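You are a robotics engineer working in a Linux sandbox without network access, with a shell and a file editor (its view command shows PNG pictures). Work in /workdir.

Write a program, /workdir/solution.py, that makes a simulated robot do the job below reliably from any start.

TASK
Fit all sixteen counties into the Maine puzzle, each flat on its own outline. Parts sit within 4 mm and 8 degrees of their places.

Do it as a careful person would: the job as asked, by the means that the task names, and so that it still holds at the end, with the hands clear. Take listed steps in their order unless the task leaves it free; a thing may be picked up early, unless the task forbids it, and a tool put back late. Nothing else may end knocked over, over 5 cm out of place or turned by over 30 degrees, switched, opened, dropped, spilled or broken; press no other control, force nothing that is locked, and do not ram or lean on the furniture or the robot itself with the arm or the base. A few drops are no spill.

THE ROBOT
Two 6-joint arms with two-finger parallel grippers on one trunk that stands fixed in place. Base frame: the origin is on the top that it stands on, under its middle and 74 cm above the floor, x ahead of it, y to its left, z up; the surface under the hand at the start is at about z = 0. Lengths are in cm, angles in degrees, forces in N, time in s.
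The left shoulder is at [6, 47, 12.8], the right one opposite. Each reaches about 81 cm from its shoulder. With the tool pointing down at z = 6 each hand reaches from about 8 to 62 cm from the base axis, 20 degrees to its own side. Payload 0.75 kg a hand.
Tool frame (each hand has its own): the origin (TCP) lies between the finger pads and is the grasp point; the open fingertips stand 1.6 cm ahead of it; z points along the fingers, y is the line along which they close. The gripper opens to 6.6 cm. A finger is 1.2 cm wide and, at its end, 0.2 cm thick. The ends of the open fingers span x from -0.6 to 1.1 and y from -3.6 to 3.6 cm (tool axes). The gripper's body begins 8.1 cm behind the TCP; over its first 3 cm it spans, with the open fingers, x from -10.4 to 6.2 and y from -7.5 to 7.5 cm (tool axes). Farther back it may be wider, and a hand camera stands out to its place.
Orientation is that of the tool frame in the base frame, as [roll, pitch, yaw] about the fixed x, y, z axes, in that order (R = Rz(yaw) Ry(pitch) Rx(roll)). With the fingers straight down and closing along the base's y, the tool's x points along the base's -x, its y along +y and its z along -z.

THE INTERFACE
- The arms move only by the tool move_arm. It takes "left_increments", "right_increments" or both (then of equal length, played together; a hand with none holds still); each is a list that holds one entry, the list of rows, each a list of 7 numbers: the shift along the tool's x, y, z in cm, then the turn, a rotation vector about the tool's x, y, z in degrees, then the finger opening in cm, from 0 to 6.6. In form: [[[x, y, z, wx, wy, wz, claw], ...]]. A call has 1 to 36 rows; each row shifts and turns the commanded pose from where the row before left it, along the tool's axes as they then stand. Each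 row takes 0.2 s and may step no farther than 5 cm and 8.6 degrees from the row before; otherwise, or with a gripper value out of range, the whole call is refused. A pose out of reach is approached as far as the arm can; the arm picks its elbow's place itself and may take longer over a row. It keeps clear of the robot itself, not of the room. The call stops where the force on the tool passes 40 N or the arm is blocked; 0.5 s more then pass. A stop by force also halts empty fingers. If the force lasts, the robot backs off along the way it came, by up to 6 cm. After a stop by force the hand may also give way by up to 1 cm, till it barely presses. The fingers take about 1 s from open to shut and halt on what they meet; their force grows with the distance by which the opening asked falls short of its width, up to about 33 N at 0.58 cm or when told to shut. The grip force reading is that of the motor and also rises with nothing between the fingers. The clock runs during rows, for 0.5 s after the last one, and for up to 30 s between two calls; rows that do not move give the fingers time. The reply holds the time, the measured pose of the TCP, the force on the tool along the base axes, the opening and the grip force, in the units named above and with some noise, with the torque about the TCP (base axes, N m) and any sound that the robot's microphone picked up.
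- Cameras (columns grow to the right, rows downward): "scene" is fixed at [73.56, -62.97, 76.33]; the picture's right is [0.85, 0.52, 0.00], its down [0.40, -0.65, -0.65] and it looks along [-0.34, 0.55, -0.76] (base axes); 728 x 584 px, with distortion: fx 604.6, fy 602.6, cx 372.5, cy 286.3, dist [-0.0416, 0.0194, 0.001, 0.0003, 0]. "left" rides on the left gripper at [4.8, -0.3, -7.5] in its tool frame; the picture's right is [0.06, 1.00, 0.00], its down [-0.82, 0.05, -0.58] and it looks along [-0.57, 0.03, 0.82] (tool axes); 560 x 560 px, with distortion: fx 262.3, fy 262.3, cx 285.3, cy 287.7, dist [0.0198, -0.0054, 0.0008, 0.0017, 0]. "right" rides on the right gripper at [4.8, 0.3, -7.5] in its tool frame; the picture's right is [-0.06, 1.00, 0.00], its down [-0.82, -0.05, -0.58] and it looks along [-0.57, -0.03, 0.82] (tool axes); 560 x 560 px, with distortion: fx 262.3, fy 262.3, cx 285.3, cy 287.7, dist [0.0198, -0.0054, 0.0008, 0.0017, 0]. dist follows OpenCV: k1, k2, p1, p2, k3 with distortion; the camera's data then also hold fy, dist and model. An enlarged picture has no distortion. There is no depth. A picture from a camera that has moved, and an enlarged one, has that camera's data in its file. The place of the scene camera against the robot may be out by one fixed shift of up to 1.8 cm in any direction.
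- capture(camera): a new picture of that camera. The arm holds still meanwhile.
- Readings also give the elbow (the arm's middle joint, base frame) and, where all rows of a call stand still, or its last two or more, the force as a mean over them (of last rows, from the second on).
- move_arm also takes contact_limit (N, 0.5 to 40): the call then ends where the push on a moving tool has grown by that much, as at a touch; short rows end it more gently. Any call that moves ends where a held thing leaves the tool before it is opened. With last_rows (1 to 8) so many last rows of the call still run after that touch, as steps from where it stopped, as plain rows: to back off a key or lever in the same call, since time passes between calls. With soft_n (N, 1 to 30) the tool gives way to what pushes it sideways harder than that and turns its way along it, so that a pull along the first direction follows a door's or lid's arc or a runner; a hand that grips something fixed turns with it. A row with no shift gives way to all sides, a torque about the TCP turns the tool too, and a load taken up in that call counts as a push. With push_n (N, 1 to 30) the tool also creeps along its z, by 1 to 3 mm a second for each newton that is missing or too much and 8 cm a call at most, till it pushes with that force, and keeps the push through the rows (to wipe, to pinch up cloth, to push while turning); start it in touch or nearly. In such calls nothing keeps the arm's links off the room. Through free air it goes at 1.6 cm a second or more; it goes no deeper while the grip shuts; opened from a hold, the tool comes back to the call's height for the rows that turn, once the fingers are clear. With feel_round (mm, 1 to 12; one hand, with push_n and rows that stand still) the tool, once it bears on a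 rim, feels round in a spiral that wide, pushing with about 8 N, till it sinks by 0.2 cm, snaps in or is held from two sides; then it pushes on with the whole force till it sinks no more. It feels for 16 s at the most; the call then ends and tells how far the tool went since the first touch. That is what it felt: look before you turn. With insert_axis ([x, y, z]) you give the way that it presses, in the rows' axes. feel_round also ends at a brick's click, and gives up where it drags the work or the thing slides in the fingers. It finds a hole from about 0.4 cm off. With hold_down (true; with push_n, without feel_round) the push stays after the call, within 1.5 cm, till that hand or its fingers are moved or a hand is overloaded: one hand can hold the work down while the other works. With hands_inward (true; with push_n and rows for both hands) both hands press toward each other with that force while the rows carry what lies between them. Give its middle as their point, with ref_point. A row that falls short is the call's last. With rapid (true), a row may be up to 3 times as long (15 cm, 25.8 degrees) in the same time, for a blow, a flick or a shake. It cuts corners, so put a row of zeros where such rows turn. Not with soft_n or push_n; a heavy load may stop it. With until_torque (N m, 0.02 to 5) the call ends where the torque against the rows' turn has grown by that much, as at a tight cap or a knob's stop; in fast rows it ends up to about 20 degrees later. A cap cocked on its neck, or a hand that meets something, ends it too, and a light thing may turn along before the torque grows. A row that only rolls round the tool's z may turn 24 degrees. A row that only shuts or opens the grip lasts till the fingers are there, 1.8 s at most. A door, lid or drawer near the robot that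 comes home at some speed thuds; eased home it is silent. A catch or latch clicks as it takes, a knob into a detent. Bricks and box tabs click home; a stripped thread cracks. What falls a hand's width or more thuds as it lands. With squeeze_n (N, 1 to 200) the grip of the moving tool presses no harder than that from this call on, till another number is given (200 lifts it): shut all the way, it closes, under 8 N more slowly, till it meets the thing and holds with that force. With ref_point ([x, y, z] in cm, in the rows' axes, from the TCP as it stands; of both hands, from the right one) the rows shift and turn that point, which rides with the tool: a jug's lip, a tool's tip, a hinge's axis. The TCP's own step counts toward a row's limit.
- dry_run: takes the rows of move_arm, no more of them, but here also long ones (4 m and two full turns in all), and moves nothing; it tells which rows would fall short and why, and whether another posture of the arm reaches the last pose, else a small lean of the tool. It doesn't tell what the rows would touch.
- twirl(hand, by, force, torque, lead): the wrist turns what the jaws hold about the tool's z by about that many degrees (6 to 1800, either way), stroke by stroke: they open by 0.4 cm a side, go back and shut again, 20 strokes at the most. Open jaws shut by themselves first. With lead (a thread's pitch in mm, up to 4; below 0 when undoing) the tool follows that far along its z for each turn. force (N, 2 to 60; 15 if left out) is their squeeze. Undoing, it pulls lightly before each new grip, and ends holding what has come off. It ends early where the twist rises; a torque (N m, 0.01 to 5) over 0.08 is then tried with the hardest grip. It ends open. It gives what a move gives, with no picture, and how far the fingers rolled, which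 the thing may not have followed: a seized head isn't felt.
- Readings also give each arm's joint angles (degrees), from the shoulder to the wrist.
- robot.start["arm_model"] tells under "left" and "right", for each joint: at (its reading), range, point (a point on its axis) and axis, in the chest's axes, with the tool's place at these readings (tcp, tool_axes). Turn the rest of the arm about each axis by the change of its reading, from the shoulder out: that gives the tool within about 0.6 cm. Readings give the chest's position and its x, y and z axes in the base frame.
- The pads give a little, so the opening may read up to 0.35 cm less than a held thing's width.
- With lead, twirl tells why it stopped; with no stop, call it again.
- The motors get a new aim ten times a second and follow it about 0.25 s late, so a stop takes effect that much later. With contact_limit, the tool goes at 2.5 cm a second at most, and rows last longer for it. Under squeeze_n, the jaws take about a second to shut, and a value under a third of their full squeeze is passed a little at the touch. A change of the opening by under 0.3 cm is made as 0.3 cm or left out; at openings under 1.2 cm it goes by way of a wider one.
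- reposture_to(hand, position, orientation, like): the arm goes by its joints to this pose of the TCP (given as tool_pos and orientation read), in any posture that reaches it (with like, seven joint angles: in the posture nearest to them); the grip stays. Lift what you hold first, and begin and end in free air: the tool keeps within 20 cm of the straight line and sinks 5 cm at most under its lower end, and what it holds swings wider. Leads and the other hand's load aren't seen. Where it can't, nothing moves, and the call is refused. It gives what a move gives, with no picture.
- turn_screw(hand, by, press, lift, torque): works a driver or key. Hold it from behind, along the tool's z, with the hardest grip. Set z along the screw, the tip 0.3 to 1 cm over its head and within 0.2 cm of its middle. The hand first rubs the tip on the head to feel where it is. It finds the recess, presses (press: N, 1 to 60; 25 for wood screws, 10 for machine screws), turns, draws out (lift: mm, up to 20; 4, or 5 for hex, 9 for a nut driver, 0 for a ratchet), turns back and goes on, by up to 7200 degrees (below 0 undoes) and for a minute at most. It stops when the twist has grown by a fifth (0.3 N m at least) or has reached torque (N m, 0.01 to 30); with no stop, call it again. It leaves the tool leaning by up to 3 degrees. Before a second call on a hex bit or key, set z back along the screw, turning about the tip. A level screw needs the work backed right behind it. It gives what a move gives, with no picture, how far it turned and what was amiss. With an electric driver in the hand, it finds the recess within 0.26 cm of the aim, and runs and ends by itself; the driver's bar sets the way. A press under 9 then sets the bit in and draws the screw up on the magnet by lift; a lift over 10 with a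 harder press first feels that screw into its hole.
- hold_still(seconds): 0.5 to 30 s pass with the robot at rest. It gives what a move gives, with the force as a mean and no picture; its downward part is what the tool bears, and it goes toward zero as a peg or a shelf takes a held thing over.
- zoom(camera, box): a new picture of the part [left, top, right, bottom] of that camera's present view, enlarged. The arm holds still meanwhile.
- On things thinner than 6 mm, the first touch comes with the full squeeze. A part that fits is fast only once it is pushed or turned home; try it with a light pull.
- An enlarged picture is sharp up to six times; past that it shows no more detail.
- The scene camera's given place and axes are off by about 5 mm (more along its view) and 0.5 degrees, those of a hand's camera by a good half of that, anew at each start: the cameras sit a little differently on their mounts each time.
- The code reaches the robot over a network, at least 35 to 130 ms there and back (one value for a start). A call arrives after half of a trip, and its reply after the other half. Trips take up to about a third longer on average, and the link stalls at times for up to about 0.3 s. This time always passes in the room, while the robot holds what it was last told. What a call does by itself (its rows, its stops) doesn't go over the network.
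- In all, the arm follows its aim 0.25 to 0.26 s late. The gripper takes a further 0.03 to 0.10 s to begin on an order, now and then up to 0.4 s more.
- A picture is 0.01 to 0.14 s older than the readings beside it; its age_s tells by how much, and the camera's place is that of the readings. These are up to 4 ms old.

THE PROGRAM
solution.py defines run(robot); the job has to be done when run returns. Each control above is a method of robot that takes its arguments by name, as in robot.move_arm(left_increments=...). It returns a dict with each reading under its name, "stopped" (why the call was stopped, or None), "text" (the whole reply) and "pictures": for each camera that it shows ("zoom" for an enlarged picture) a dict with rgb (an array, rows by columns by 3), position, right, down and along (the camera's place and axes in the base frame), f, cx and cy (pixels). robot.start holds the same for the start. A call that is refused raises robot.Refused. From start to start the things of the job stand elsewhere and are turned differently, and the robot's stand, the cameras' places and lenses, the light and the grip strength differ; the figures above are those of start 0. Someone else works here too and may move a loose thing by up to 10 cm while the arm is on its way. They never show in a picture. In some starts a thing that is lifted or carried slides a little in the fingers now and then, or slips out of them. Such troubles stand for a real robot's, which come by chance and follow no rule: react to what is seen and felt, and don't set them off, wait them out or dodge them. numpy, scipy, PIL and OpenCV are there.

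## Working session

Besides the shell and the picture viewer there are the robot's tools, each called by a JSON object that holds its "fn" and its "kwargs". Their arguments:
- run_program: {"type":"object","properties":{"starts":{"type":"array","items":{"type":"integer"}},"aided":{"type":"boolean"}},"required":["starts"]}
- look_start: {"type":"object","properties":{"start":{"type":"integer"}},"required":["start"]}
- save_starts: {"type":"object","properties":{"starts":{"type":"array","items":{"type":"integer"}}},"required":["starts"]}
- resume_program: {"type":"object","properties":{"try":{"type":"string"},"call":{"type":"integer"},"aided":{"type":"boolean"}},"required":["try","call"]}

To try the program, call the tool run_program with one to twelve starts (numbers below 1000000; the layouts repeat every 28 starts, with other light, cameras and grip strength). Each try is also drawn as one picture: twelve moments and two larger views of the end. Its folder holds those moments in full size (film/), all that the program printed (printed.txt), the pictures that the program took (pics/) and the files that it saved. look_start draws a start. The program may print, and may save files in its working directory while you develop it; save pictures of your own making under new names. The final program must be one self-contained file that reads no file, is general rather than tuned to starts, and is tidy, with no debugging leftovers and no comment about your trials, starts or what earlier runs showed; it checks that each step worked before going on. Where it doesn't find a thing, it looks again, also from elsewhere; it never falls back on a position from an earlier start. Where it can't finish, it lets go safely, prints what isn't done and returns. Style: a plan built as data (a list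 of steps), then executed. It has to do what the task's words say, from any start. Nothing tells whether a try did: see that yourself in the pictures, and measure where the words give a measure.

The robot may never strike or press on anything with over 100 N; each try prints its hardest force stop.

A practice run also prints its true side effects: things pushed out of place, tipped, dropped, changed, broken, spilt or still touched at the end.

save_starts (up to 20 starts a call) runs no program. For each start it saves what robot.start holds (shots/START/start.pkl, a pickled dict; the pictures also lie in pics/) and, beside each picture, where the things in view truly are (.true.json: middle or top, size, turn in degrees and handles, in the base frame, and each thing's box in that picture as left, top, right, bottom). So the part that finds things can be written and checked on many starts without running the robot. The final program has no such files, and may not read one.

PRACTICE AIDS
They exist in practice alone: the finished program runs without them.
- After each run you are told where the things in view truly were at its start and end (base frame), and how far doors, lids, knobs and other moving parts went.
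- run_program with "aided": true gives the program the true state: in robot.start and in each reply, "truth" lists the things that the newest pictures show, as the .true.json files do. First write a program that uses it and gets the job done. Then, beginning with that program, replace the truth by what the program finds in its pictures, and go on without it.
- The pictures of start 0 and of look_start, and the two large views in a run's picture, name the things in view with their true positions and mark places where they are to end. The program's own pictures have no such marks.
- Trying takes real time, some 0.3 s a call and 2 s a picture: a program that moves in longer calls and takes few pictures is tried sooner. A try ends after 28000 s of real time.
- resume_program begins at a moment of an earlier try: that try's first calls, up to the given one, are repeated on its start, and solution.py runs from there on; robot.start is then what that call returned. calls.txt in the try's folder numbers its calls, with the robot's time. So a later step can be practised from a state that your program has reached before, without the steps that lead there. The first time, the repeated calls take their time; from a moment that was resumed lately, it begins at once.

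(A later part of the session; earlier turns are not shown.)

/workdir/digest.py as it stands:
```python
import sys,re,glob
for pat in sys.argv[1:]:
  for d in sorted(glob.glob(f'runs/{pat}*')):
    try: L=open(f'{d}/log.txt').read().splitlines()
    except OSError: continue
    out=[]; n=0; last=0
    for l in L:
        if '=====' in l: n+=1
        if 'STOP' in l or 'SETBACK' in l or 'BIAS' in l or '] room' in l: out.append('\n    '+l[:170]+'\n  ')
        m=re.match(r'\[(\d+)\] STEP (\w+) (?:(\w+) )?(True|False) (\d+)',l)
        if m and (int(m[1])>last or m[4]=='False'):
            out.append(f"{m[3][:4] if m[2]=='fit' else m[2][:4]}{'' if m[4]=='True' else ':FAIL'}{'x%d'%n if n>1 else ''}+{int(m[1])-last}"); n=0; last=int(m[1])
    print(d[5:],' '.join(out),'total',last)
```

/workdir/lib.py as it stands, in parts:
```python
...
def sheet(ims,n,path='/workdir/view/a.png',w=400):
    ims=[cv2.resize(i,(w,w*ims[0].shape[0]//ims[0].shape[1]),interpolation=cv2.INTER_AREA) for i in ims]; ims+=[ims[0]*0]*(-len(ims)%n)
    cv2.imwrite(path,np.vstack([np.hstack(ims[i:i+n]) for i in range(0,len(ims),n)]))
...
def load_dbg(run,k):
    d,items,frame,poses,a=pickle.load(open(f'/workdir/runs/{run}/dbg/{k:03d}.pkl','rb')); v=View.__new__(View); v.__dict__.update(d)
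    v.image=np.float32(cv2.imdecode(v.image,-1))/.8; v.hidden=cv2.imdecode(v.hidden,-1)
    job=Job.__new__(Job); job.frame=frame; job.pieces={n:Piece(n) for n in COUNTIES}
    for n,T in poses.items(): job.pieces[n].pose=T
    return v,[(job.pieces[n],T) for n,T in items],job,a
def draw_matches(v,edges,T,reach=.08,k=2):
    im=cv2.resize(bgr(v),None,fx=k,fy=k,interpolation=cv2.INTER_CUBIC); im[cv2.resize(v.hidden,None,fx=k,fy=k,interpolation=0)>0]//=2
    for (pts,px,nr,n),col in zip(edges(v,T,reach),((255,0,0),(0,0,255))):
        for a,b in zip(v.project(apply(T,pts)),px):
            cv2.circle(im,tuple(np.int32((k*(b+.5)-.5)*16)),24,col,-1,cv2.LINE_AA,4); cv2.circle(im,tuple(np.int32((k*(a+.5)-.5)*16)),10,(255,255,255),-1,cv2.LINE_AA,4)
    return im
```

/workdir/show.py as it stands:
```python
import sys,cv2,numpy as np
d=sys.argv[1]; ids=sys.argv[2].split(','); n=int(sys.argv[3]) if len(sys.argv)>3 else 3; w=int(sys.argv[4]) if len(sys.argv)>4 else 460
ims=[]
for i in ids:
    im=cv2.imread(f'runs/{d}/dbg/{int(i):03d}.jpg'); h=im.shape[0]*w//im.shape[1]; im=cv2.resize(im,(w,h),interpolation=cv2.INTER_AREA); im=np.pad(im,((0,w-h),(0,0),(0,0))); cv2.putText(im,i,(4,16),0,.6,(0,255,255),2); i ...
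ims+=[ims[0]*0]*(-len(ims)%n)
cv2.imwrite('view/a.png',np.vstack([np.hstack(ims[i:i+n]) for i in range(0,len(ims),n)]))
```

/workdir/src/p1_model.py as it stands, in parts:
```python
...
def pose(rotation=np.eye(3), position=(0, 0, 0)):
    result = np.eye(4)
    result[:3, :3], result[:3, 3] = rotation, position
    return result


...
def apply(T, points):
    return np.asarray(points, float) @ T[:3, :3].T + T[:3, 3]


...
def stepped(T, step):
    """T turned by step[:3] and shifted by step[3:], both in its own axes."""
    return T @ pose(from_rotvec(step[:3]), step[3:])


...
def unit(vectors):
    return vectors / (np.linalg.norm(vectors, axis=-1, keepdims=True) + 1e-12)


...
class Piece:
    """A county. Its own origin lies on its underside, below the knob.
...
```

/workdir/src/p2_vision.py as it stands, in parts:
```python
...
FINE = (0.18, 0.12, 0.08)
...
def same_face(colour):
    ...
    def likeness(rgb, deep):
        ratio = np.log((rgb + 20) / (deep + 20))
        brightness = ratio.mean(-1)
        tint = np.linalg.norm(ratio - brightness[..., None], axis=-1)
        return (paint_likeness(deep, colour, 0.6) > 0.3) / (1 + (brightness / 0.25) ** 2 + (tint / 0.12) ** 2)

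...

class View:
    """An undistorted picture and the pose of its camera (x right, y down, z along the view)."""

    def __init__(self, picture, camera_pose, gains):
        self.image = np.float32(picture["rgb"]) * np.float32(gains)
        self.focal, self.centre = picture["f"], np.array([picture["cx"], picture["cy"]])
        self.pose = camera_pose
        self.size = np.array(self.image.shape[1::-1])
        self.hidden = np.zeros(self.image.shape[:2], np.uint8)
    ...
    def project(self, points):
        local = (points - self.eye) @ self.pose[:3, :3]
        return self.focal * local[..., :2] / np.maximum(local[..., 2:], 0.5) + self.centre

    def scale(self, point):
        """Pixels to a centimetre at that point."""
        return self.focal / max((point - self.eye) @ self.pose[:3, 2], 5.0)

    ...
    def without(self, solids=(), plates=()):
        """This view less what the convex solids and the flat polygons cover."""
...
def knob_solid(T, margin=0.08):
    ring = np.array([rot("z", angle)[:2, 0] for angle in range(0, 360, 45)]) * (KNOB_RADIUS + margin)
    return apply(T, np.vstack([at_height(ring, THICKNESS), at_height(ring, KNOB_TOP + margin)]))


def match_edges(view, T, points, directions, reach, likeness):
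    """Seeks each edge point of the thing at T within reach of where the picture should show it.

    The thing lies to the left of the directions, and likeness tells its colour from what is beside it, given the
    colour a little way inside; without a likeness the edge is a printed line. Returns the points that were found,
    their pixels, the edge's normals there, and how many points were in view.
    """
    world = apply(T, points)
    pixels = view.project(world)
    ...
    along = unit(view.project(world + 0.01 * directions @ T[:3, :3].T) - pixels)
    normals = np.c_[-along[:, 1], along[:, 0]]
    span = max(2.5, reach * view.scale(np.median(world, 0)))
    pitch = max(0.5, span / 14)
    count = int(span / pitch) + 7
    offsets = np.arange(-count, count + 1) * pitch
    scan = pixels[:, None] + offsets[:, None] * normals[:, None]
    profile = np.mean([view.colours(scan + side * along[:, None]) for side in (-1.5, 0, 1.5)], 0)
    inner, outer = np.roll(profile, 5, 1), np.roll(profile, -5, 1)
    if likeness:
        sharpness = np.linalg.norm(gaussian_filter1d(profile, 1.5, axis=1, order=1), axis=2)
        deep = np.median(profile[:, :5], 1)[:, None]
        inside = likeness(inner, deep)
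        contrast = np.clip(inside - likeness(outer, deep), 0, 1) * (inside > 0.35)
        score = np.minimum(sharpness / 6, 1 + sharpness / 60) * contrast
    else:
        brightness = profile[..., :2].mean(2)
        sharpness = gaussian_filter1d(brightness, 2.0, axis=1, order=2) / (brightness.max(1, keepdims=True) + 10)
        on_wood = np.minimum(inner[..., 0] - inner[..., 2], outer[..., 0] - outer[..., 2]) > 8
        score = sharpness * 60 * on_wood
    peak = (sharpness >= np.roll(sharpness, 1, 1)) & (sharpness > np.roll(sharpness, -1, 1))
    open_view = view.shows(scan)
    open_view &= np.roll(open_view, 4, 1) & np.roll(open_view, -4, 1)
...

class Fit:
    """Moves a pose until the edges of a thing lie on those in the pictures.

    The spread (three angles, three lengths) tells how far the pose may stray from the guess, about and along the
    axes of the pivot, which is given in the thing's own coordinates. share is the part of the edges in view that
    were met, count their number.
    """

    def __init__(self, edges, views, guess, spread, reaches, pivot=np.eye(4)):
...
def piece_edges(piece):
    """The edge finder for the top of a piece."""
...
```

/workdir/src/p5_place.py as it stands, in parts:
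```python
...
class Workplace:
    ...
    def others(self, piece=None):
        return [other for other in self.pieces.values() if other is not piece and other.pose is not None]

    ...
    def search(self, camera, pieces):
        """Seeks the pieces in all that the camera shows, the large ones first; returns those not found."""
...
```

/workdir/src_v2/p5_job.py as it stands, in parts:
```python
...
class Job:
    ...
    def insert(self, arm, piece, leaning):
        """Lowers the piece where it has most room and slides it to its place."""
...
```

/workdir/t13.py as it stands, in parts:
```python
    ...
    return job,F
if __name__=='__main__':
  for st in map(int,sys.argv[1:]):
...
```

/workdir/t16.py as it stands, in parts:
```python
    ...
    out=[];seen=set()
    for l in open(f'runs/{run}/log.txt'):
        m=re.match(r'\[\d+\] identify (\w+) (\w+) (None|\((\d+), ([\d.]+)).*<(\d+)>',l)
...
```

{"fn": "run_program", "kwargs": {"starts": [12,7]}}

```text
start 12: the program ran to its end; ended at 757 s after 680 calls; force stops 0; side effects: none; picture: runs/021_start12/film.png
truly, at the start (base frame, cm): puzzle frame middle [34.5, 2.0, 1.3], turned 90.0 degrees; aroostook piece middle [42.8, -27.0, 1.9], turned 76.0 degrees; somerset piece middle [38.4, 39.3, 1.9], turned 62.0 degrees; piscataquis piece middle [29.2, -21.6, 1.9], turned 21.0 degrees; penobscot piece middle [35.7, 23.5, 1.9], turned 157.0 degrees; washington piece middle [14.3, -20.8, 1.6], turned -141.0 degrees; oxford piece middle [17.4, 27.1, 1.9], turned -111.0 degrees; franklin piece middle [30.1, -35.8, 1.9], turned 15.0 degrees; hancock piece middle [23.4, 39.2, 1.9], turned 147.0 degrees; kennebec piece middle [50.1, -38.8, 1.9], turned -95.0 degrees; waldo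 piece middle [25.9, 19.8, 1.9], turned -14.0 degrees; cumberland piece middle [39.5, -15.3, 1.9], turned -106.0 degrees; york piece middle [49.7, 30.3, 1.9], turned -145.0 degrees; androscoggin piece middle [36.0, -38.0, 1.9], turned -167.0 degrees; lincoln piece middle [46.5, 24.1, 1.9], turned 83.0 degrees; sagadahoc piece middle [23.7, -38.2, 1.9], turned -171.0 degrees
truly, at the end (base frame, cm): puzzle frame middle [34.5, 2.0, 1.3], turned 90.0 degrees; aroostook piece middle [25.9, 2.5, 2.6], turned 90.0 degrees; somerset piece middle [31.8, -2.7, 2.6], turned 90.0 degrees; piscataquis piece middle [30.6, 0.8, 2.6], turned 90.0 degrees; penobscot piece middle [32.5, 4.2, 2.6], turned 90.0 degrees; washington piece middle [35.8, 9.5, 2.6], turned 90.0 degrees; oxford piece middle [39.4, -7.1, 2.6], turned 90.0 degrees; franklin piece middle [36.0, -5.0, 2.6], turned 90.0 degrees; hancock piece middle [38.0, 5.8, 2.6], turned 89.0 degrees; kennebec piece middle [40.5, -1.6, 2.6], turned 90.0 degrees; waldo piece middle [39.3, 2.1, 2.6], turned 90.0 degrees; cumberland piece middle [45.0, -4.9, 2.6], turned 90.0 degrees; york piece middle [47.3, -6.5, 2.6], turned 90.0 degrees; androscoggin piece middle [41.7, -4.3, 2.6], turned 90.0 degrees; lincoln piece middle [43.3, 0.8, 2.6], turned 90.0 degrees; sagadahoc piece middle [44.5, -1.9, 2.6], turned 90.0 degrees
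All sixteen counties are in place.

start 7: the program ran to its end; ended at 937 s after 777 calls; force stops 0; side effects: none; picture: runs/021_start7/film.png
truly, at the start (base frame, cm): puzzle frame middle [44.5, 2.0, 1.3], turned 90.0 degrees; aroostook piece middle [52.8, -27.0, 1.9], turned 76.0 degrees; somerset piece middle [48.4, 39.3, 1.9], turned 62.0 degrees; piscataquis piece middle [28.2, -20.6, 1.9], turned -117.0 degrees; penobscot piece middle [44.0, 22.6, 1.9], turned 100.0 degrees; washington piece middle [30.1, -31.9, 1.9], turned -92.0 degrees; oxford piece middle [37.0, 31.4, 1.9], turned 93.0 degrees; franklin piece middle [47.1, -38.0, 1.9], turned 64.0 degrees; hancock piece middle [26.3, 33.8, 1.7], turned -107.0 degrees; kennebec piece middle [57.6, -34.9, 1.9], turned 55.0 degrees; waldo piece middle [17.8, 30.6, 1.3], turned -168.0 degrees; cumberland piece middle [40.8, -21.3, 1.9], turned 163.0 degrees; york piece middle [58.4, 24.3, 1.9], turned 94.0 degrees; androscoggin piece middle [55.7, -15.4, 1.9], turned 122.0 degrees; lincoln piece middle [59.3, 18.4, 1.9], turned -32.0 degrees; sagadahoc piece middle [39.9, -29.7, 1.9], turned 11.0 degrees
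truly, at the end (base frame, cm): puzzle frame middle [44.6, 2.1, 1.3], turned 90.0 degrees; aroostook piece middle [36.0, 2.6, 2.6], turned 90.0 degrees; somerset piece middle [41.9, -2.6, 2.6], turned 90.0 degrees; piscataquis piece middle [40.7, 0.9, 2.6], turned 90.0 degrees; penobscot piece middle [42.6, 4.4, 2.6], turned 90.0 degrees; washington piece middle [45.9, 9.6, 2.6], turned 90.0 degrees; oxford piece middle [49.5, -6.9, 2.6], turned 90.0 degrees; franklin piece middle [46.1, -5.0, 2.6], turned 91.0 degrees; hancock piece middle [48.2, 6.0, 2.6], turned 90.0 degrees; kennebec piece middle [50.6, -1.2, 2.6], turned 90.0 degrees; waldo piece middle [49.3, 2.3, 2.6], turned 90.0 degrees; cumberland piece middle [55.2, -4.7, 2.6], turned 90.0 degrees; york piece middle [57.4, -6.3, 2.6], turned 90.0 degrees; androscoggin piece middle [51.8, -4.1, 2.6], turned 90.0 degrees; lincoln piece middle [53.5, 1.0, 2.6], turned 90.0 degrees; sagadahoc piece middle [54.6, -1.7, 2.6], turned 90.0 degrees
fit York: York is gone
fit York: York is gone
fit York: York is gone
All sixteen counties are in place.
```

```bash
cd /workdir && python digest.py 021; ls runs/021_start7 runs/021_start7/film; cat runs/021_start7/printed.txt | tail
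```

```text
021_start12 park+2 find+6 cali+26 cali+27 surv+21 York+36 Oxfo+43 Cumb+36 Aroo+27 Wash+34 Hanc+41 Peno+36 Pisc+37 Some+38 Wald+27 Knox+26 Linc+30 Saga+42 Andr+35 Kenn+38 Fran+35 revi+18 revi+17 park+2 total 680
021_start7 park+2 find+6 cali+26 cali+27 surv+50 
    [114] SETBACK fit York York is gone 
   
    [120] SETBACK fit York York is gone 
   
    [126] SETBACK fit York York is gone 
   Yorkx5+80 Oxfo+31 Cumb+34 Aroo+33 Wash+33 Hanc+34 Peno+31 Pisc+33 Some+42 Wald+35 Knox+38 Lincx2+55 Saga+38 Andr+39 Kenn+39 Fran+34 revi+18 revi+17 park+2 total 777
runs/021_start7:
calls.txt
dbg
film
film.png
log.txt
pics
printed.txt
solution.py

runs/021_start7/film:
00_0s.png
01_43s.png
02_68s.png
03_113s.png
04_164s.png
05_236s.png
06_292s.png
07_406s.png
08_568s.png
09_743s.png
10_823s.png
11_937s.png
fit York: York is gone
fit York: York is gone
fit York: York is gone
All sixteen counties are in place.
```

View /workdir/runs/021_start7/film.png

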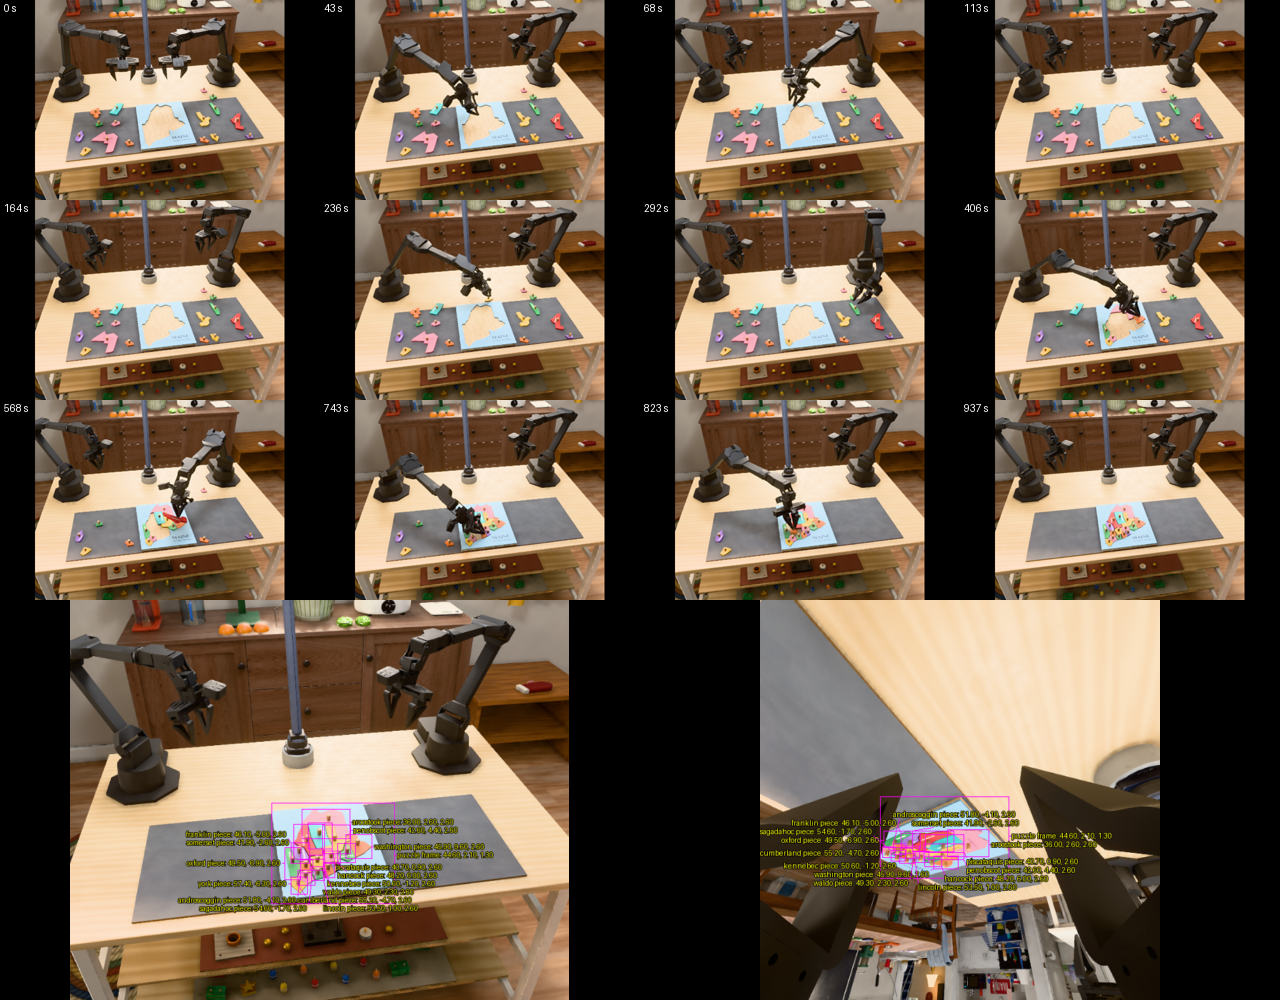

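```bash
cd /workdir && cat > chk.py <<'EOF'
# usage: chk.py "fx fy | x y yaw ..." in the truth list's order
from lib import *
import sys
ORD='Aroostook Somerset Piscataquis Penobscot Washington Oxford Franklin Hancock Kennebec Waldo Cumberland York Androscoggin Lincoln Sagadahoc'.split()
def rel(n):
    p=Piece(n); m=p.home[:2,3]+(p.outline.max(0)+p.outline.min(0))/2; return np.array([-m[1],m[0]])
if len(sys.argv)==1: print(' '.join(f'{n[:4]}({rel(n)[0]:.1f},{rel(n)[1]:.1f})' for n in ORD))
for a in sys.argv[1:]:
    v=np.array(a.split(),float).reshape(-1,2); print(' '.join(f'{n[:4]}{np.linalg.norm(x-v[0]-rel(n))*10:.1f}' for n,x in zip(ORD,v[1:])))
EOF
python chk.py; python chk.py "34.5 2.0 25.9 2.5 31.8 -2.7 30.6 0.8 32.5 4.2 35.8 9.5 39.4 -7.1 36.0 -5.0 38.0 5.8 40.5 -1.6 39.3 2.1 45.0 -4.9 47.3 -6.5 41.7 -4.3 43.3 0.8 44.5 -1.9" "44.6 2.1 36.0 2.6 41.9 -2.6 40.7 0.9 42.6 4.4 45.9 9.6 49.5 -6.9 46.1 -5.0 48.2 6.0 50.6 -1.2 49.3 2.3 55.2 -4.7 57.4 -6.3 51.8 -4.1 53.5 1.0 54.6 -1.7"
for r in 021_start12 021_start7; do grep "review " runs/$r/log.txt | grep -v STEP | tail -16 | awk '{printf "%s %s%s%s%s%s | ", substr($3,1,4), $6,$7" ",$8" ",$9,$10} END{print ""}'; done; sed -n '/STEP calibrate left/,/STEP fit York/p' runs/021_start7/log.txt | grep -v "   e " | cut -c1-150 | head -75
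```

```text
Aroo(-8.6,0.4) Some(-2.6,-4.7) Pisc(-3.8,-1.3) Peno(-1.9,2.1) Wash(1.3,7.4) Oxfo(4.9,-9.0) Fran(1.4,-7.0) Hanc(3.5,3.7) Kenn(5.9,-3.6) Wald(4.9,0.0) Cumb(10.5,-6.7) York(12.6,-8.5) Andr(7.1,-6.2) Linc(8.8,-1.4) Saga(9.9,-3.8)
Aroo0.8 Some1.5 Pisc1.6 Peno1.2 Wash0.9 Oxfo1.3 Fran1.5 Hanc1.0 Kenn1.1 Wald1.7 Cumb1.6 York2.2 Andr1.5 Linc1.8 Saga1.3
Aroo0.8 Some1.5 Pisc1.6 Peno1.9 Wash0.9 Oxfo0.4 Fran1.6 Hanc2.0 Kenn3.3 Wald3.1 Cumb1.6 York2.5 Andr0.9 Linc2.9 Saga1.3
York [0.28 -0.01 -0.15] | Oxfo [0.02 -0.09 0.08] | Cumb [0.24 -0.14 -0.09] | Aroo [0.030.08 0.08]  | Wash [-0.150.1 0.02]  | Hanc [-1.10.11 -0.01]  | Peno [0.240.15 0.08]  | Pisc [0.220.17 0.12]  | Some [-0.020.12 0.16]  | Wald [0.410.14 0.15]  | Knox [0.460.09 0.18]  | Linc [0.570.16 0. ] | Saga [0.11 -0.03 -0.07] | Andr [-0.29-0.14 -0.09]  | Kenn [-0.390.08 -0.06]  | Fran [-0.140.1 -0.1 ] | 
York [-0.-0.01 -0.12]  | Oxfo [-0.18-0.04 0.07]  | Cumb [0.16 -0.08 -0.12] | Aroo [-0.240.06 0.1 ] | Wash [-0.060.13 0.01]  | Hanc [-0.470.16 0.01]  | Peno [0.070.13 0.17]  | Pisc [-0.060.12 0.14]  | Some [-0.210.05 0.18]  | Wald [0.280.19 0.22]  | Knox [0.50.12 0.11]  | Linc [-0.420.2 0.03]  | Saga [0.32 -0.05 -0.06] | Andr [-0.22-0.1 -0.05]  | Kenn [-0.290.21 -0.07]  | Fran [0.38 -0.05 -0.02] | 
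[61] STEP calibrate left True 105 
[63] track 806 1.0 [-0. 0. -0.] 
[65] identify Aroostook scene (355, 1.0, array([-27.37,  -7.62,   0.6 , -14.04,   0.16]))  <1>
[66] identify Somerset scene (255, 1.0, array([ 37.19,  -4.05,   0.3 , -28.12,   0.16]))  <2>
[67] identify Piscataquis scene (213, 1.0, array([-22.64,  16.43,   0.37, 152.98,   0.16]))  <3>
[68] identify Penobscot scene (244, 1.0, array([20.53, -0.23,  0.6 ,  9.8 ,  0.01]))  <4>
[69] identify Washington scene (175, 0.98, array([-33.75,  14.6 ,   0.63, 177.81,   0.08]))  <5>
[70] identify Oxford scene (176, 0.98, array([29.24,  7.45,  0.46,  2.83,  0.98]))  <6>
[71] identify Franklin scene (127, 1.0, array([-40.37,  -2.97,   0.56, -25.93,   0.19]))  <7>
[72] identify Hancock scene (115, 0.99, array([ 31.97,  19.23,  -0.  , 162.79,   8.51]))  <8>
[73] identify Kennebec scene (93, 0.98, array([-36.87, -12.87,   0.59, -34.77,   0.36]))  <9>
[74] identify Waldo scene (47, 0.57, array([ -23.33,    3.82,    0.67, -145.3 ,    2.93]))  <10>
[75] identify Waldo scene (47, 0.57, array([ -23.32,    3.84,    0.65, -145.73,    2.91]))  <11>
[76] identify Waldo scene (46, 0.55, array([ -23.33,    3.84,    0.65, -145.21,    3.03]))  <12>
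[77] identify Cumberland scene (87, 1.0, array([-23.31,   3.79,   0.69,  72.77,   0.27]))  <13>
[78] identify York scene (89, 0.98, array([ 22.09, -13.51,   0.47,   3.46,   0.73]))  <14>
[79] identify Androscoggin scene (73, 0.97, array([-17.48, -11.07,   0.64,  31.94,   0.19]))  <15>
[80] identify Lincoln scene (77, 0.94, array([  16.6 ,  -14.45,    0.4 , -123.05,    0.62]))  <16>
[81] identify Sagadahoc scene (74, 1.0, array([-31.65,   4.8 ,   0.53, -78.76,   0.09]))  <17>
[82] identify Knox scene (64, 1.0, array([  38.36,  -15.92,    0.56, -100.2 ,    0.59]))  <18>
[88] identify Waldo left None  <19>
[88] identify Waldo left None  <20>
[88] identify Waldo left None  <21>
[89] identify Waldo left None  <22>
[89] identify Waldo left None  <23>
[89] identify Waldo left None  <24>
[102] identify Waldo left (32, 0.45, array([37.43, -2.33,  0.6 , 57.09,  0.13]))  <25>
[102] identify Waldo left (31, 0.39, array([37.49, -2.42,  1.23, 57.13,  1.47]))  <26>
[102] identify Waldo left (30, 0.37, array([37.51, -2.53,  1.93, 57.18,  1.73]))  <27>
[103] identify Waldo left (33, 0.46, array([37.42, -2.34,  0.61, 57.09,  0.29]))  <28>
[103] identify Waldo left (30, 0.4, array([37.44, -2.46,  1.31, 57.17,  0.06]))  <29>
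[103] identify Waldo left (29, 0.36, array([37.51, -2.53,  1.93, 57.13,  1.81]))  <30>
[104] identify Waldo left (33, 0.46, array([37.41, -2.34,  0.62, 57.11,  0.38]))  <31>
[104] identify Waldo left (30, 0.38, array([37.45, -2.45,  1.31, 57.19,  0.26]))  <32>
[104] identify Waldo left (27, 0.32, array([37.47, -2.56,  2.  , 57.14,  0.58]))  <33>
[111] identify Waldo left (94, 1.0, array([ 28.78,  26.76,  -0.16, 101.9 ,   1.88]))  <34>
[111] STEP survey True 164 
[111] ===== York left lean 10 cost 4.7 [ 6. 21. 0. 90. 0.] 
[114] identify York left (69, 0.67, array([ 21.92, -13.64,   0.26,   3.98,   2.19]))  <35>
[114] identify York left (66, 0.64, array([ 21.96, -13.63,   0.45,   3.74,   1.14]))  <36>
[114] identify York left (49, 0.48, array([ 22.18, -13.88,   1.27,   5.41,   2.95]))  <37>
[114] SETBACK fit York York is gone 
[116] track 806 1.0 [-0. 0. -0.] 
[118] identify York scene (89, 0.98, array([ 22.09, -13.5 ,   0.46,   3.47,   0.71]))  <38>
[118] ===== York left lean 10 cost 4.7 [ 6. 21. 0. 90. 0.] 
[120] identify York left (70, 0.68, array([ 21.91, -13.62,   0.26,   3.91,   2.54]))  <39>
[120] identify York left (59, 0.57, array([ 22.  , -13.63,   0.61,   3.98,   1.65]))  <40>
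[120] identify York left (50, 0.49, array([ 22.11, -13.82,   1.13,   4.83,   4.25]))  <41>
[120] SETBACK fit York York is gone 
[122] track 806 1.0 [ 0. -0. 0.] 
[124] identify York scene (89, 0.98, array([ 22.09, -13.5 ,   0.47,   3.48,   0.71]))  <42>
[124] ===== York left lean 10 cost 4.7 [ 6. 21. 0. 90. 0.] 
[126] identify York left (67, 0.65, array([ 21.96, -13.65,   0.24,   4.21,   0.99]))  <43>
[126] identify York left (49, 0.48, array([ 22.08, -13.66,   0.74,   4.32,   4.36]))  <44>
[126] identify York left (57, 0.55, array([ 22.15, -13.81,   1.03,   4.61,   2.6 ]))  <45>
[126] SETBACK fit York York is gone 
[128] track 805 0.99 [ 0. -0. -0.] 
[130] identify York scene (90, 0.99, array([ 22.09, -13.5 ,   0.46,   3.49,   0.69]))  <46>
[130] ===== York left lean 10 cost 4.7 [ 6. 21. 0. 90. 0.] 
[132] identify York left (73, 0.71, array([ 21.92, -13.62,   0.25,   3.92,   2.37]))  <47>
[134] resight York 75 0.73 [ 0.06 0.27 0.03 -0.  0.13 -0.11]  <48>
[136] at grasp [ 0.08 0.48 -0.28 0.05 -0.  0.02] 
[137] width 0.95 
[139] resight York 12 0.27 [ 0.23 -0.23 -1.26 -0.08 -0.11 0.03]  <49>
[140] resight York 15 0.33 [ 0.42 -0.11 -0.53 -0.07 -0.1  0.06]  <50>
[144] ===== York right lean 28 cost 1.8 False 
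[147] identify York right (101, 0.98, array([ 6.24, 21.03, -0.03, 88.92,  1.35]))  <51>
[149] resight York 102 0.99 [-0.11 -0.58 -0.01 0.02 0.04 0. ]  <52>
[152] at grasp [ 0.29 0.09 -0.22 0.09 0.09 -0.06] 
[153] width 0.94 
[156] resight York 27 0.66 [ 0.27 -0.52 -0.54 -0.06 -0.  -0.13]  <53>
[157] track 602 0.99 [-0. 0. -0.] 
[161] frame 230 0.95 [-0.06 0.02 -0.03] 
[162] camera 111 0.98 [-0.02 -0.07 0.03 0.05 -0.05 0.04] elbow 57 
[162] piece 2 70 0.68 vs goal [-0.46 2.59 -0.59 0.17 0.63 1.45] change [-0.22 1.84 -0.51 0.03 -0.02 0.28]  <54>
```

```bash
cd /workdir && python show.py 021_start7 35,48,49,53,54,55 3 440
```

```text
(no output)
```

View /workdir/view/a.png

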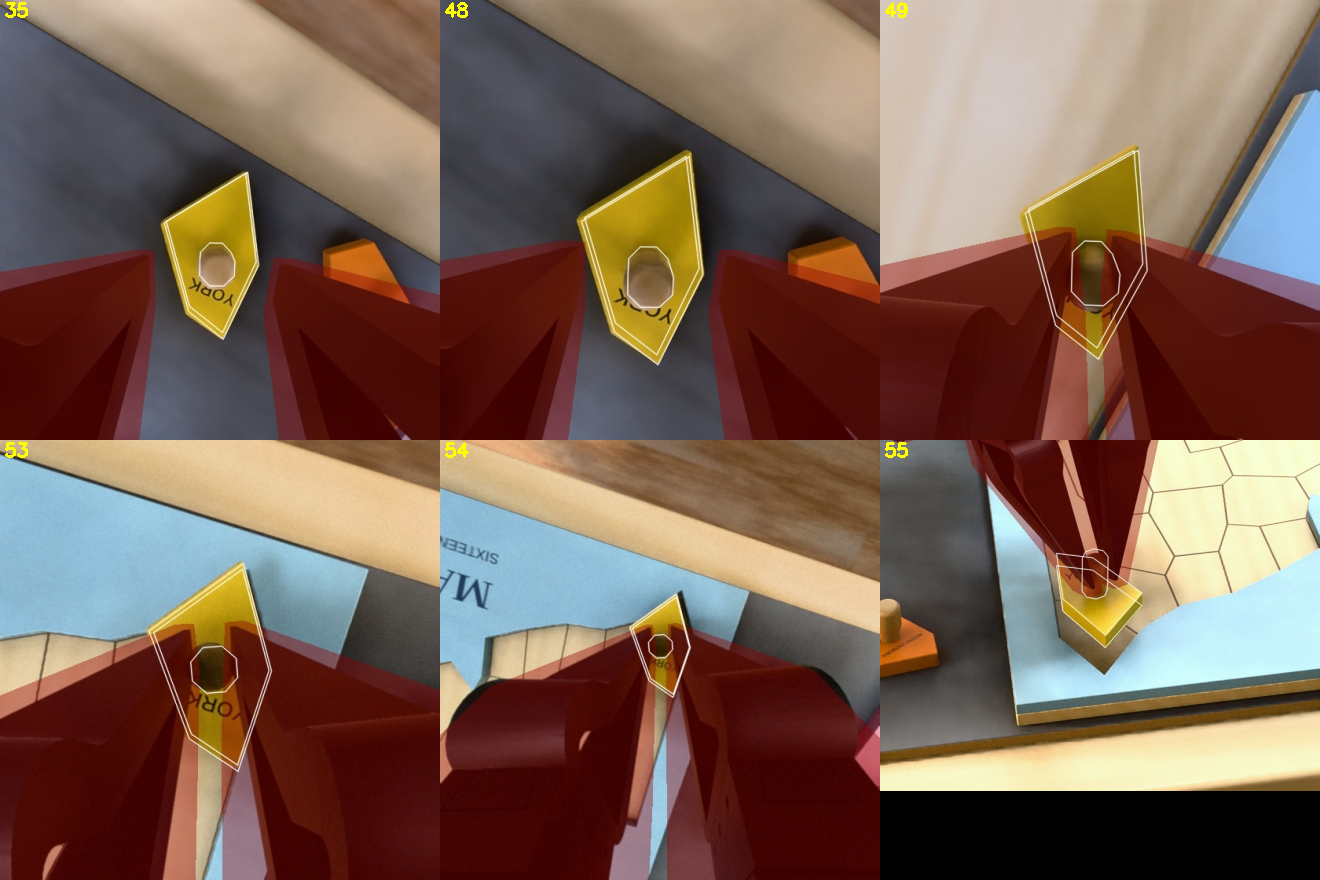

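```bash
cd /workdir && cat > t18.py <<'EOF'
from lib import *
import sys
ims=[]
for spec in sys.argv[1:]:
    run,k=spec.split(':'); v,items,job,a=load_dbg(run,int(k)); p,T=items[0]
    f=Fit(piece_edges(p),[v],T,(3,3,5,.4,.4,.3),(0.4,0.25)+FINE); T=f.pose
    im=draw_matches(v,piece_edges(p),T,.18,3)
    c=np.clip(v.project(T[:3,3]).astype(int),0,v.size); r=int(max(40,min(270,1.15*p.radius*v.scale(T[:3,3]))))
    im=np.pad(im,((900,900),(900,900),(0,0))); im=cv2.resize(im[900+3*(c[1]-r):900+3*(c[1]+r),900+3*(c[0]-r):900+3*(c[0]+r)],(660,660),interpolation=cv2.INTER_AREA)
    cv2.putText(im,f'{spec[4:]} {p.name[:5]} {f.share:.2f} {v.scale(T[:3,3]):.0f}px',(4,16),0,.55,(0,255,0),2); ims.append(im)
sheet(ims,min(len(ims),2 if len(ims)<5 else 3),w=660 if len(ims)<5 else 450)
EOF
python t18.py 021_start7:35 021_start7:49; python - <<'EOF'
import sys; sys.path.insert(0,'/workdir')
from lib import *
v,items,job,a=load_dbg('021_start7',35); p,T=items[0]
c=v.project(apply(T,[0,0,.72])); print(c)
row=v.image[int(c[1])-45,190:225]; print(np.c_[row,cv2.cvtColor(row[None],cv2.COLOR_RGB2HSV)[0][:,:2]].round(2)[::2])
row=v.image[int(c[1])-45,305:340]; print(np.c_[row,cv2.cvtColor(row[None],cv2.COLOR_RGB2HSV)[0][:,:2]].round(2)[::2])
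EOF
```

```text
[274.019 328.85 ]
[[ 53.75  50.    53.75 300.     0.07]
 [ 53.75  50.    53.75 300.     0.07]
 [ 53.75  50.    55.   285.     0.09]
 [ 53.75  50.    52.5  320.     0.07]
 [ 51.25  47.5   51.25 300.     0.07]
 [ 51.25  47.5   48.75 340.     0.07]
 [ 52.5   47.5   46.25  12.     0.12]
 [ 76.25  62.5   30.    42.16   0.61]
 [147.5  125.    32.5   48.26   0.78]
 [166.25 135.    10.    48.     0.94]
 [196.25 160.    30.    46.92   0.85]
 [198.75 160.    23.75  46.71   0.88]
 [197.5  160.    21.25  47.23   0.89]
 [192.5  155.    15.    47.32   0.92]
 [191.25 155.    15.    47.66   0.92]
 [190.   153.75  13.75  47.66   0.93]
 [190.   153.75  13.75  47.66   0.93]
 [190.   153.75  12.5   47.75   0.93]]
[[168.75 138.75   5.    49.01   0.97]
 [171.25 141.25   7.5   49.01   0.96]
 [172.5  141.25   7.5   48.64   0.96]
 [172.5  142.5    7.5   49.09   0.96]
 [173.75 142.5    6.25  48.81   0.96]
 [172.5  140.     6.25  48.27   0.96]
 [176.25 145.    11.25  48.64   0.94]
 [178.75 145.    10.    48.     0.94]
 [183.75 153.75  41.25  47.37   0.78]
 [ 51.25  35.     0.    40.98   1.  ]
 [ 28.75  23.75  20.    25.71   0.3 ]
 [ 27.5   22.5   23.75 345.     0.18]
 [ 28.75  25.    25.     0.     0.13]
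 [ 31.25  26.25  28.75 330.     0.16]
 [ 32.5   30.    31.25 330.     0.08]
 [ 35.    31.25  35.   300.     0.11]
 [ 35.    31.25  37.5  276.     0.17]
 [ 35.    32.5   37.5  270.     0.13]]
```

View /workdir/view/a.png

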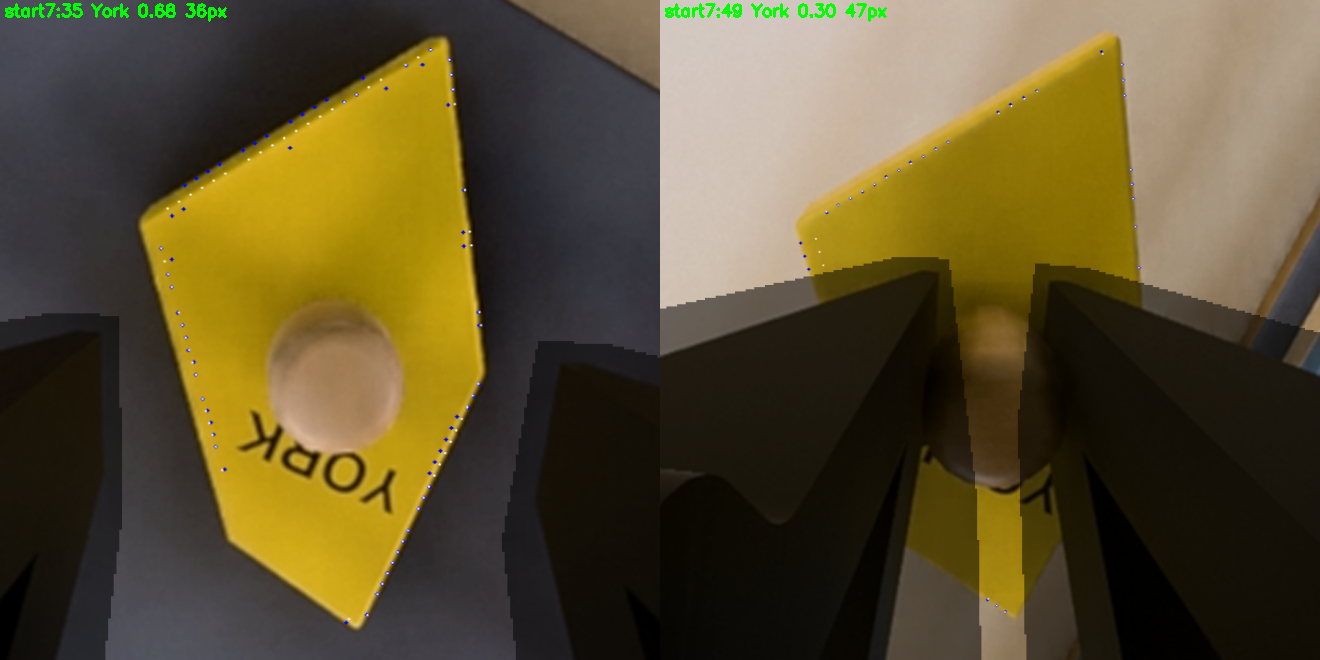

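```bash
cd /workdir && cat > t19.py <<'EOF'
# benchmark of edge matcher variants on logged views
from lib import *
import lib,sys,re
def collect(runs,step=1):
    out=[]
    for run in runs:
        L=open(f'runs/{run}/log.txt').read().splitlines(); seen=set()
        for i,l in enumerate(L):
            m=re.match(r'\[\d+\] (identify|resight|piece) .*<(\d+)>',l)
            if not m or 'None' in l: continue
            s=re.search(r'\((\d+), ([\d.]+),',l) if m[1]=='identify' else None
            if s and float(s[2])<.64: continue
            out.append((run,int(m[2]),m[1]+('S' if ' scene ' in l else '')))
            if m[1]=='piece' and i+1<len(L) and re.match(r'\[\d+\]\s+<',L[i+1]): out.append((run,int(m[2])+1,'wide'))
    return out[::step]
def load(items):
    D=[]
    for run,k,kind in items:
        v,it,job,a=load_dbg(run,k)
        if not it: continue
        p,T=it[0]; v=v.without([knob_solid(o.pose) for o in job.others(p) if 1.5<np.linalg.norm(o.pose[:2,3]-T[:2,3])<20]); v.image=np.float16(v.image); D.append((run,k,kind,v,p,T))
    return D
def bench(D,tag,show=6):
    rng=np.random.default_rng(0); R=[]
    for run,k,kind,v,p,T in D:
        v=copy.copy(v); v.image=np.float32(v.image)
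        f=Fit(lib.piece_edges(p),[v],stepped(T,rng.normal(size=6)*[0,0,1,.08,.08,0]),(2,2,3,.2,.2,.2),(0.3,)+FINE)
        R.append((f.share if f.in_view>15 else np.nan,f.count,np.linalg.norm(np.cross(f.pose[:3,3]-T[:3,3],unit(T[:3,3]-v.eye)))))
    R=np.array(R); K=np.array([d[2] for d in D])
    print(tag,' '.join(f"{k}:{np.nanmean(R[K==k,0]):.3f}/{(R[K==k,0]<.75).sum()}/{(R[K==k,0]<.6).sum()}" for k in sorted(set(K))),'dev',np.percentile(R[:,2],[50,90,99]),
          ' '.join(f'{D[i][0][2:3]}s{D[i][0][9:]}:{D[i][1]}={R[i,0]:.2f}' for i in np.argsort(R[:,0])[:show]),flush=True)
    return R
SRC=open('src/p2_vision.py').read()
def variant(*subs):
    s=SRC
    for a,b in subs:
        assert a in s,a; s=s.replace(a,b)
    exec(s[:s.index('class View')]+s[s.index('def match_edges'):s.index('class Fit')],lib.__dict__)
if __name__=='__main__':
    D=load(collect(['021_start7','021_start12'],2 )+collect(['019_start1','019_start4'],7)); print(len(D))
    K=lambda c:('np.log((rgb + 20) / (deep + 20))',f'np.log((rgb + 20 + {c}*deep.max(-1,keepdims=True)) / (deep + 20 + {c}*deep.max(-1,keepdims=True)))')
    B=lambda s:('    inner, outer = np.roll(profile, 5, 1), np.roll(profile, -5, 1)',f'    soft = gaussian_filter1d(profile, {s}, axis=1)\n    inner, outer = np.roll(soft, 5, 1), np.roll(soft, -5, 1)')
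    S=lambda a,b:('np.minimum(sharpness / 6, 1 + sharpness / 60)',f'np.minimum(sharpness / {a}, 1 + sharpness / {b})')
    V={'base':[], 'K.3':[K(.3)], 'B2':[B(2)], 'K.3B2':[K(.3),B(2)], 'K.3S':[K(.3),S(6,25)], 'K.6B1.5':[K(.6),B(1.5)],'K.3B1.5S':[K(.3),B(1.5),S(6,25)],'K.15B1.5':[K(.15),B(1.5)]}
    for n in list(V)[int(sys.argv[1])::2]:
        variant(*V[n]); bench(D,n)
EOF
export OMP_NUM_THREADS=1; time (python t19.py 0 > /tmp/a.txt 2>&1 & python t19.py 1 > /tmp/b.txt 2>&1; wait); cat /tmp/a.txt /tmp/b.txt; free -g | head -2
```

```text
296
base identify:0.935/2/1 identifyS:0.986/0/0 piece:0.903/12/1 resight:0.880/10/3 wide:0.904/9/2 dev [0.007 0.04  0.152] 1s7:50=0.32 1s12:29=0.43 9s4:64=0.44 1s7:181=0.49 1s12:193=0.51 1s12:157=0.51
B2 identify:0.896/3/3 identifyS:0.984/0/0 piece:0.793/28/19 resight:0.829/19/7 wide:0.889/10/2 dev [0.009 0.05  0.185] 1s7:124=0.26 1s12:195=0.27 1s7:130=0.27 1s7:126=0.28 1s7:128=0.33 1s7:50=0.36
K.3S identify:0.995/0/0 identifyS:0.993/0/0 piece:0.975/1/0 resight:0.971/1/0 wide:0.924/3/0 dev [0.009 0.056 0.172] 9s1:170=0.64 9s1:88=0.69 9s1:254=0.69 1s12:95=0.71 1s7:128=0.71 1s12:157=0.76
K.3B1.5S identify:0.995/0/0 identifyS:0.993/0/0 piece:0.975/2/0 resight:0.970/1/0 wide:0.926/3/0 dev [0.008 0.053 0.172] 9s1:170=0.63 9s1:254=0.69 1s7:128=0.70 1s12:95=0.72 1s12:157=0.73 1s12:147=0.74
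296
K.3 identify:0.995/0/0 identifyS:0.994/0/0 piece:0.973/0/0 resight:0.971/1/0 wide:0.922/3/0 dev [0.008 0.054 0.172] 9s1:170=0.61 9s1:88=0.67 1s12:95=0.69 9s1:254=0.70 1s12:157=0.76 1s7:128=0.77
K.3B2 identify:0.995/0/0 identifyS:0.993/0/0 piece:0.967/2/1 resight:0.968/1/0 wide:0.926/4/0 dev [0.009 0.051 0.172] 1s12:85=0.53 9s1:170=0.65 1s12:55=0.66 9s1:88=0.69 9s1:254=0.70 1s12:95=0.72
K.6B1.5 identify:0.990/0/0 identifyS:0.994/0/0 piece:0.981/0/0 resight:0.971/1/0 wide:0.914/5/2 dev [0.009 0.06  0.172] 9s1:88=0.57 9s1:170=0.59 1s12:95=0.64 1s12:55=0.66 9s4:29=0.70 9s1:254=0.70
K.15B1.5 identify:0.982/0/0 identifyS:0.990/0/0 piece:0.953/4/0 resight:0.947/4/0 wide:0.926/4/1 dev [0.008 0.048 0.154] 1s12:29=0.53 1s7:227=0.66 1s12:89=0.66 1s12:83=0.67 9s1:254=0.68 1s7:128=0.69
               total        used        free      shared  buff/cache   available
Mem:               3           0           3           0           0           3
real	0m27.013s
user	0m40.988s
sys	0m2.579s
```

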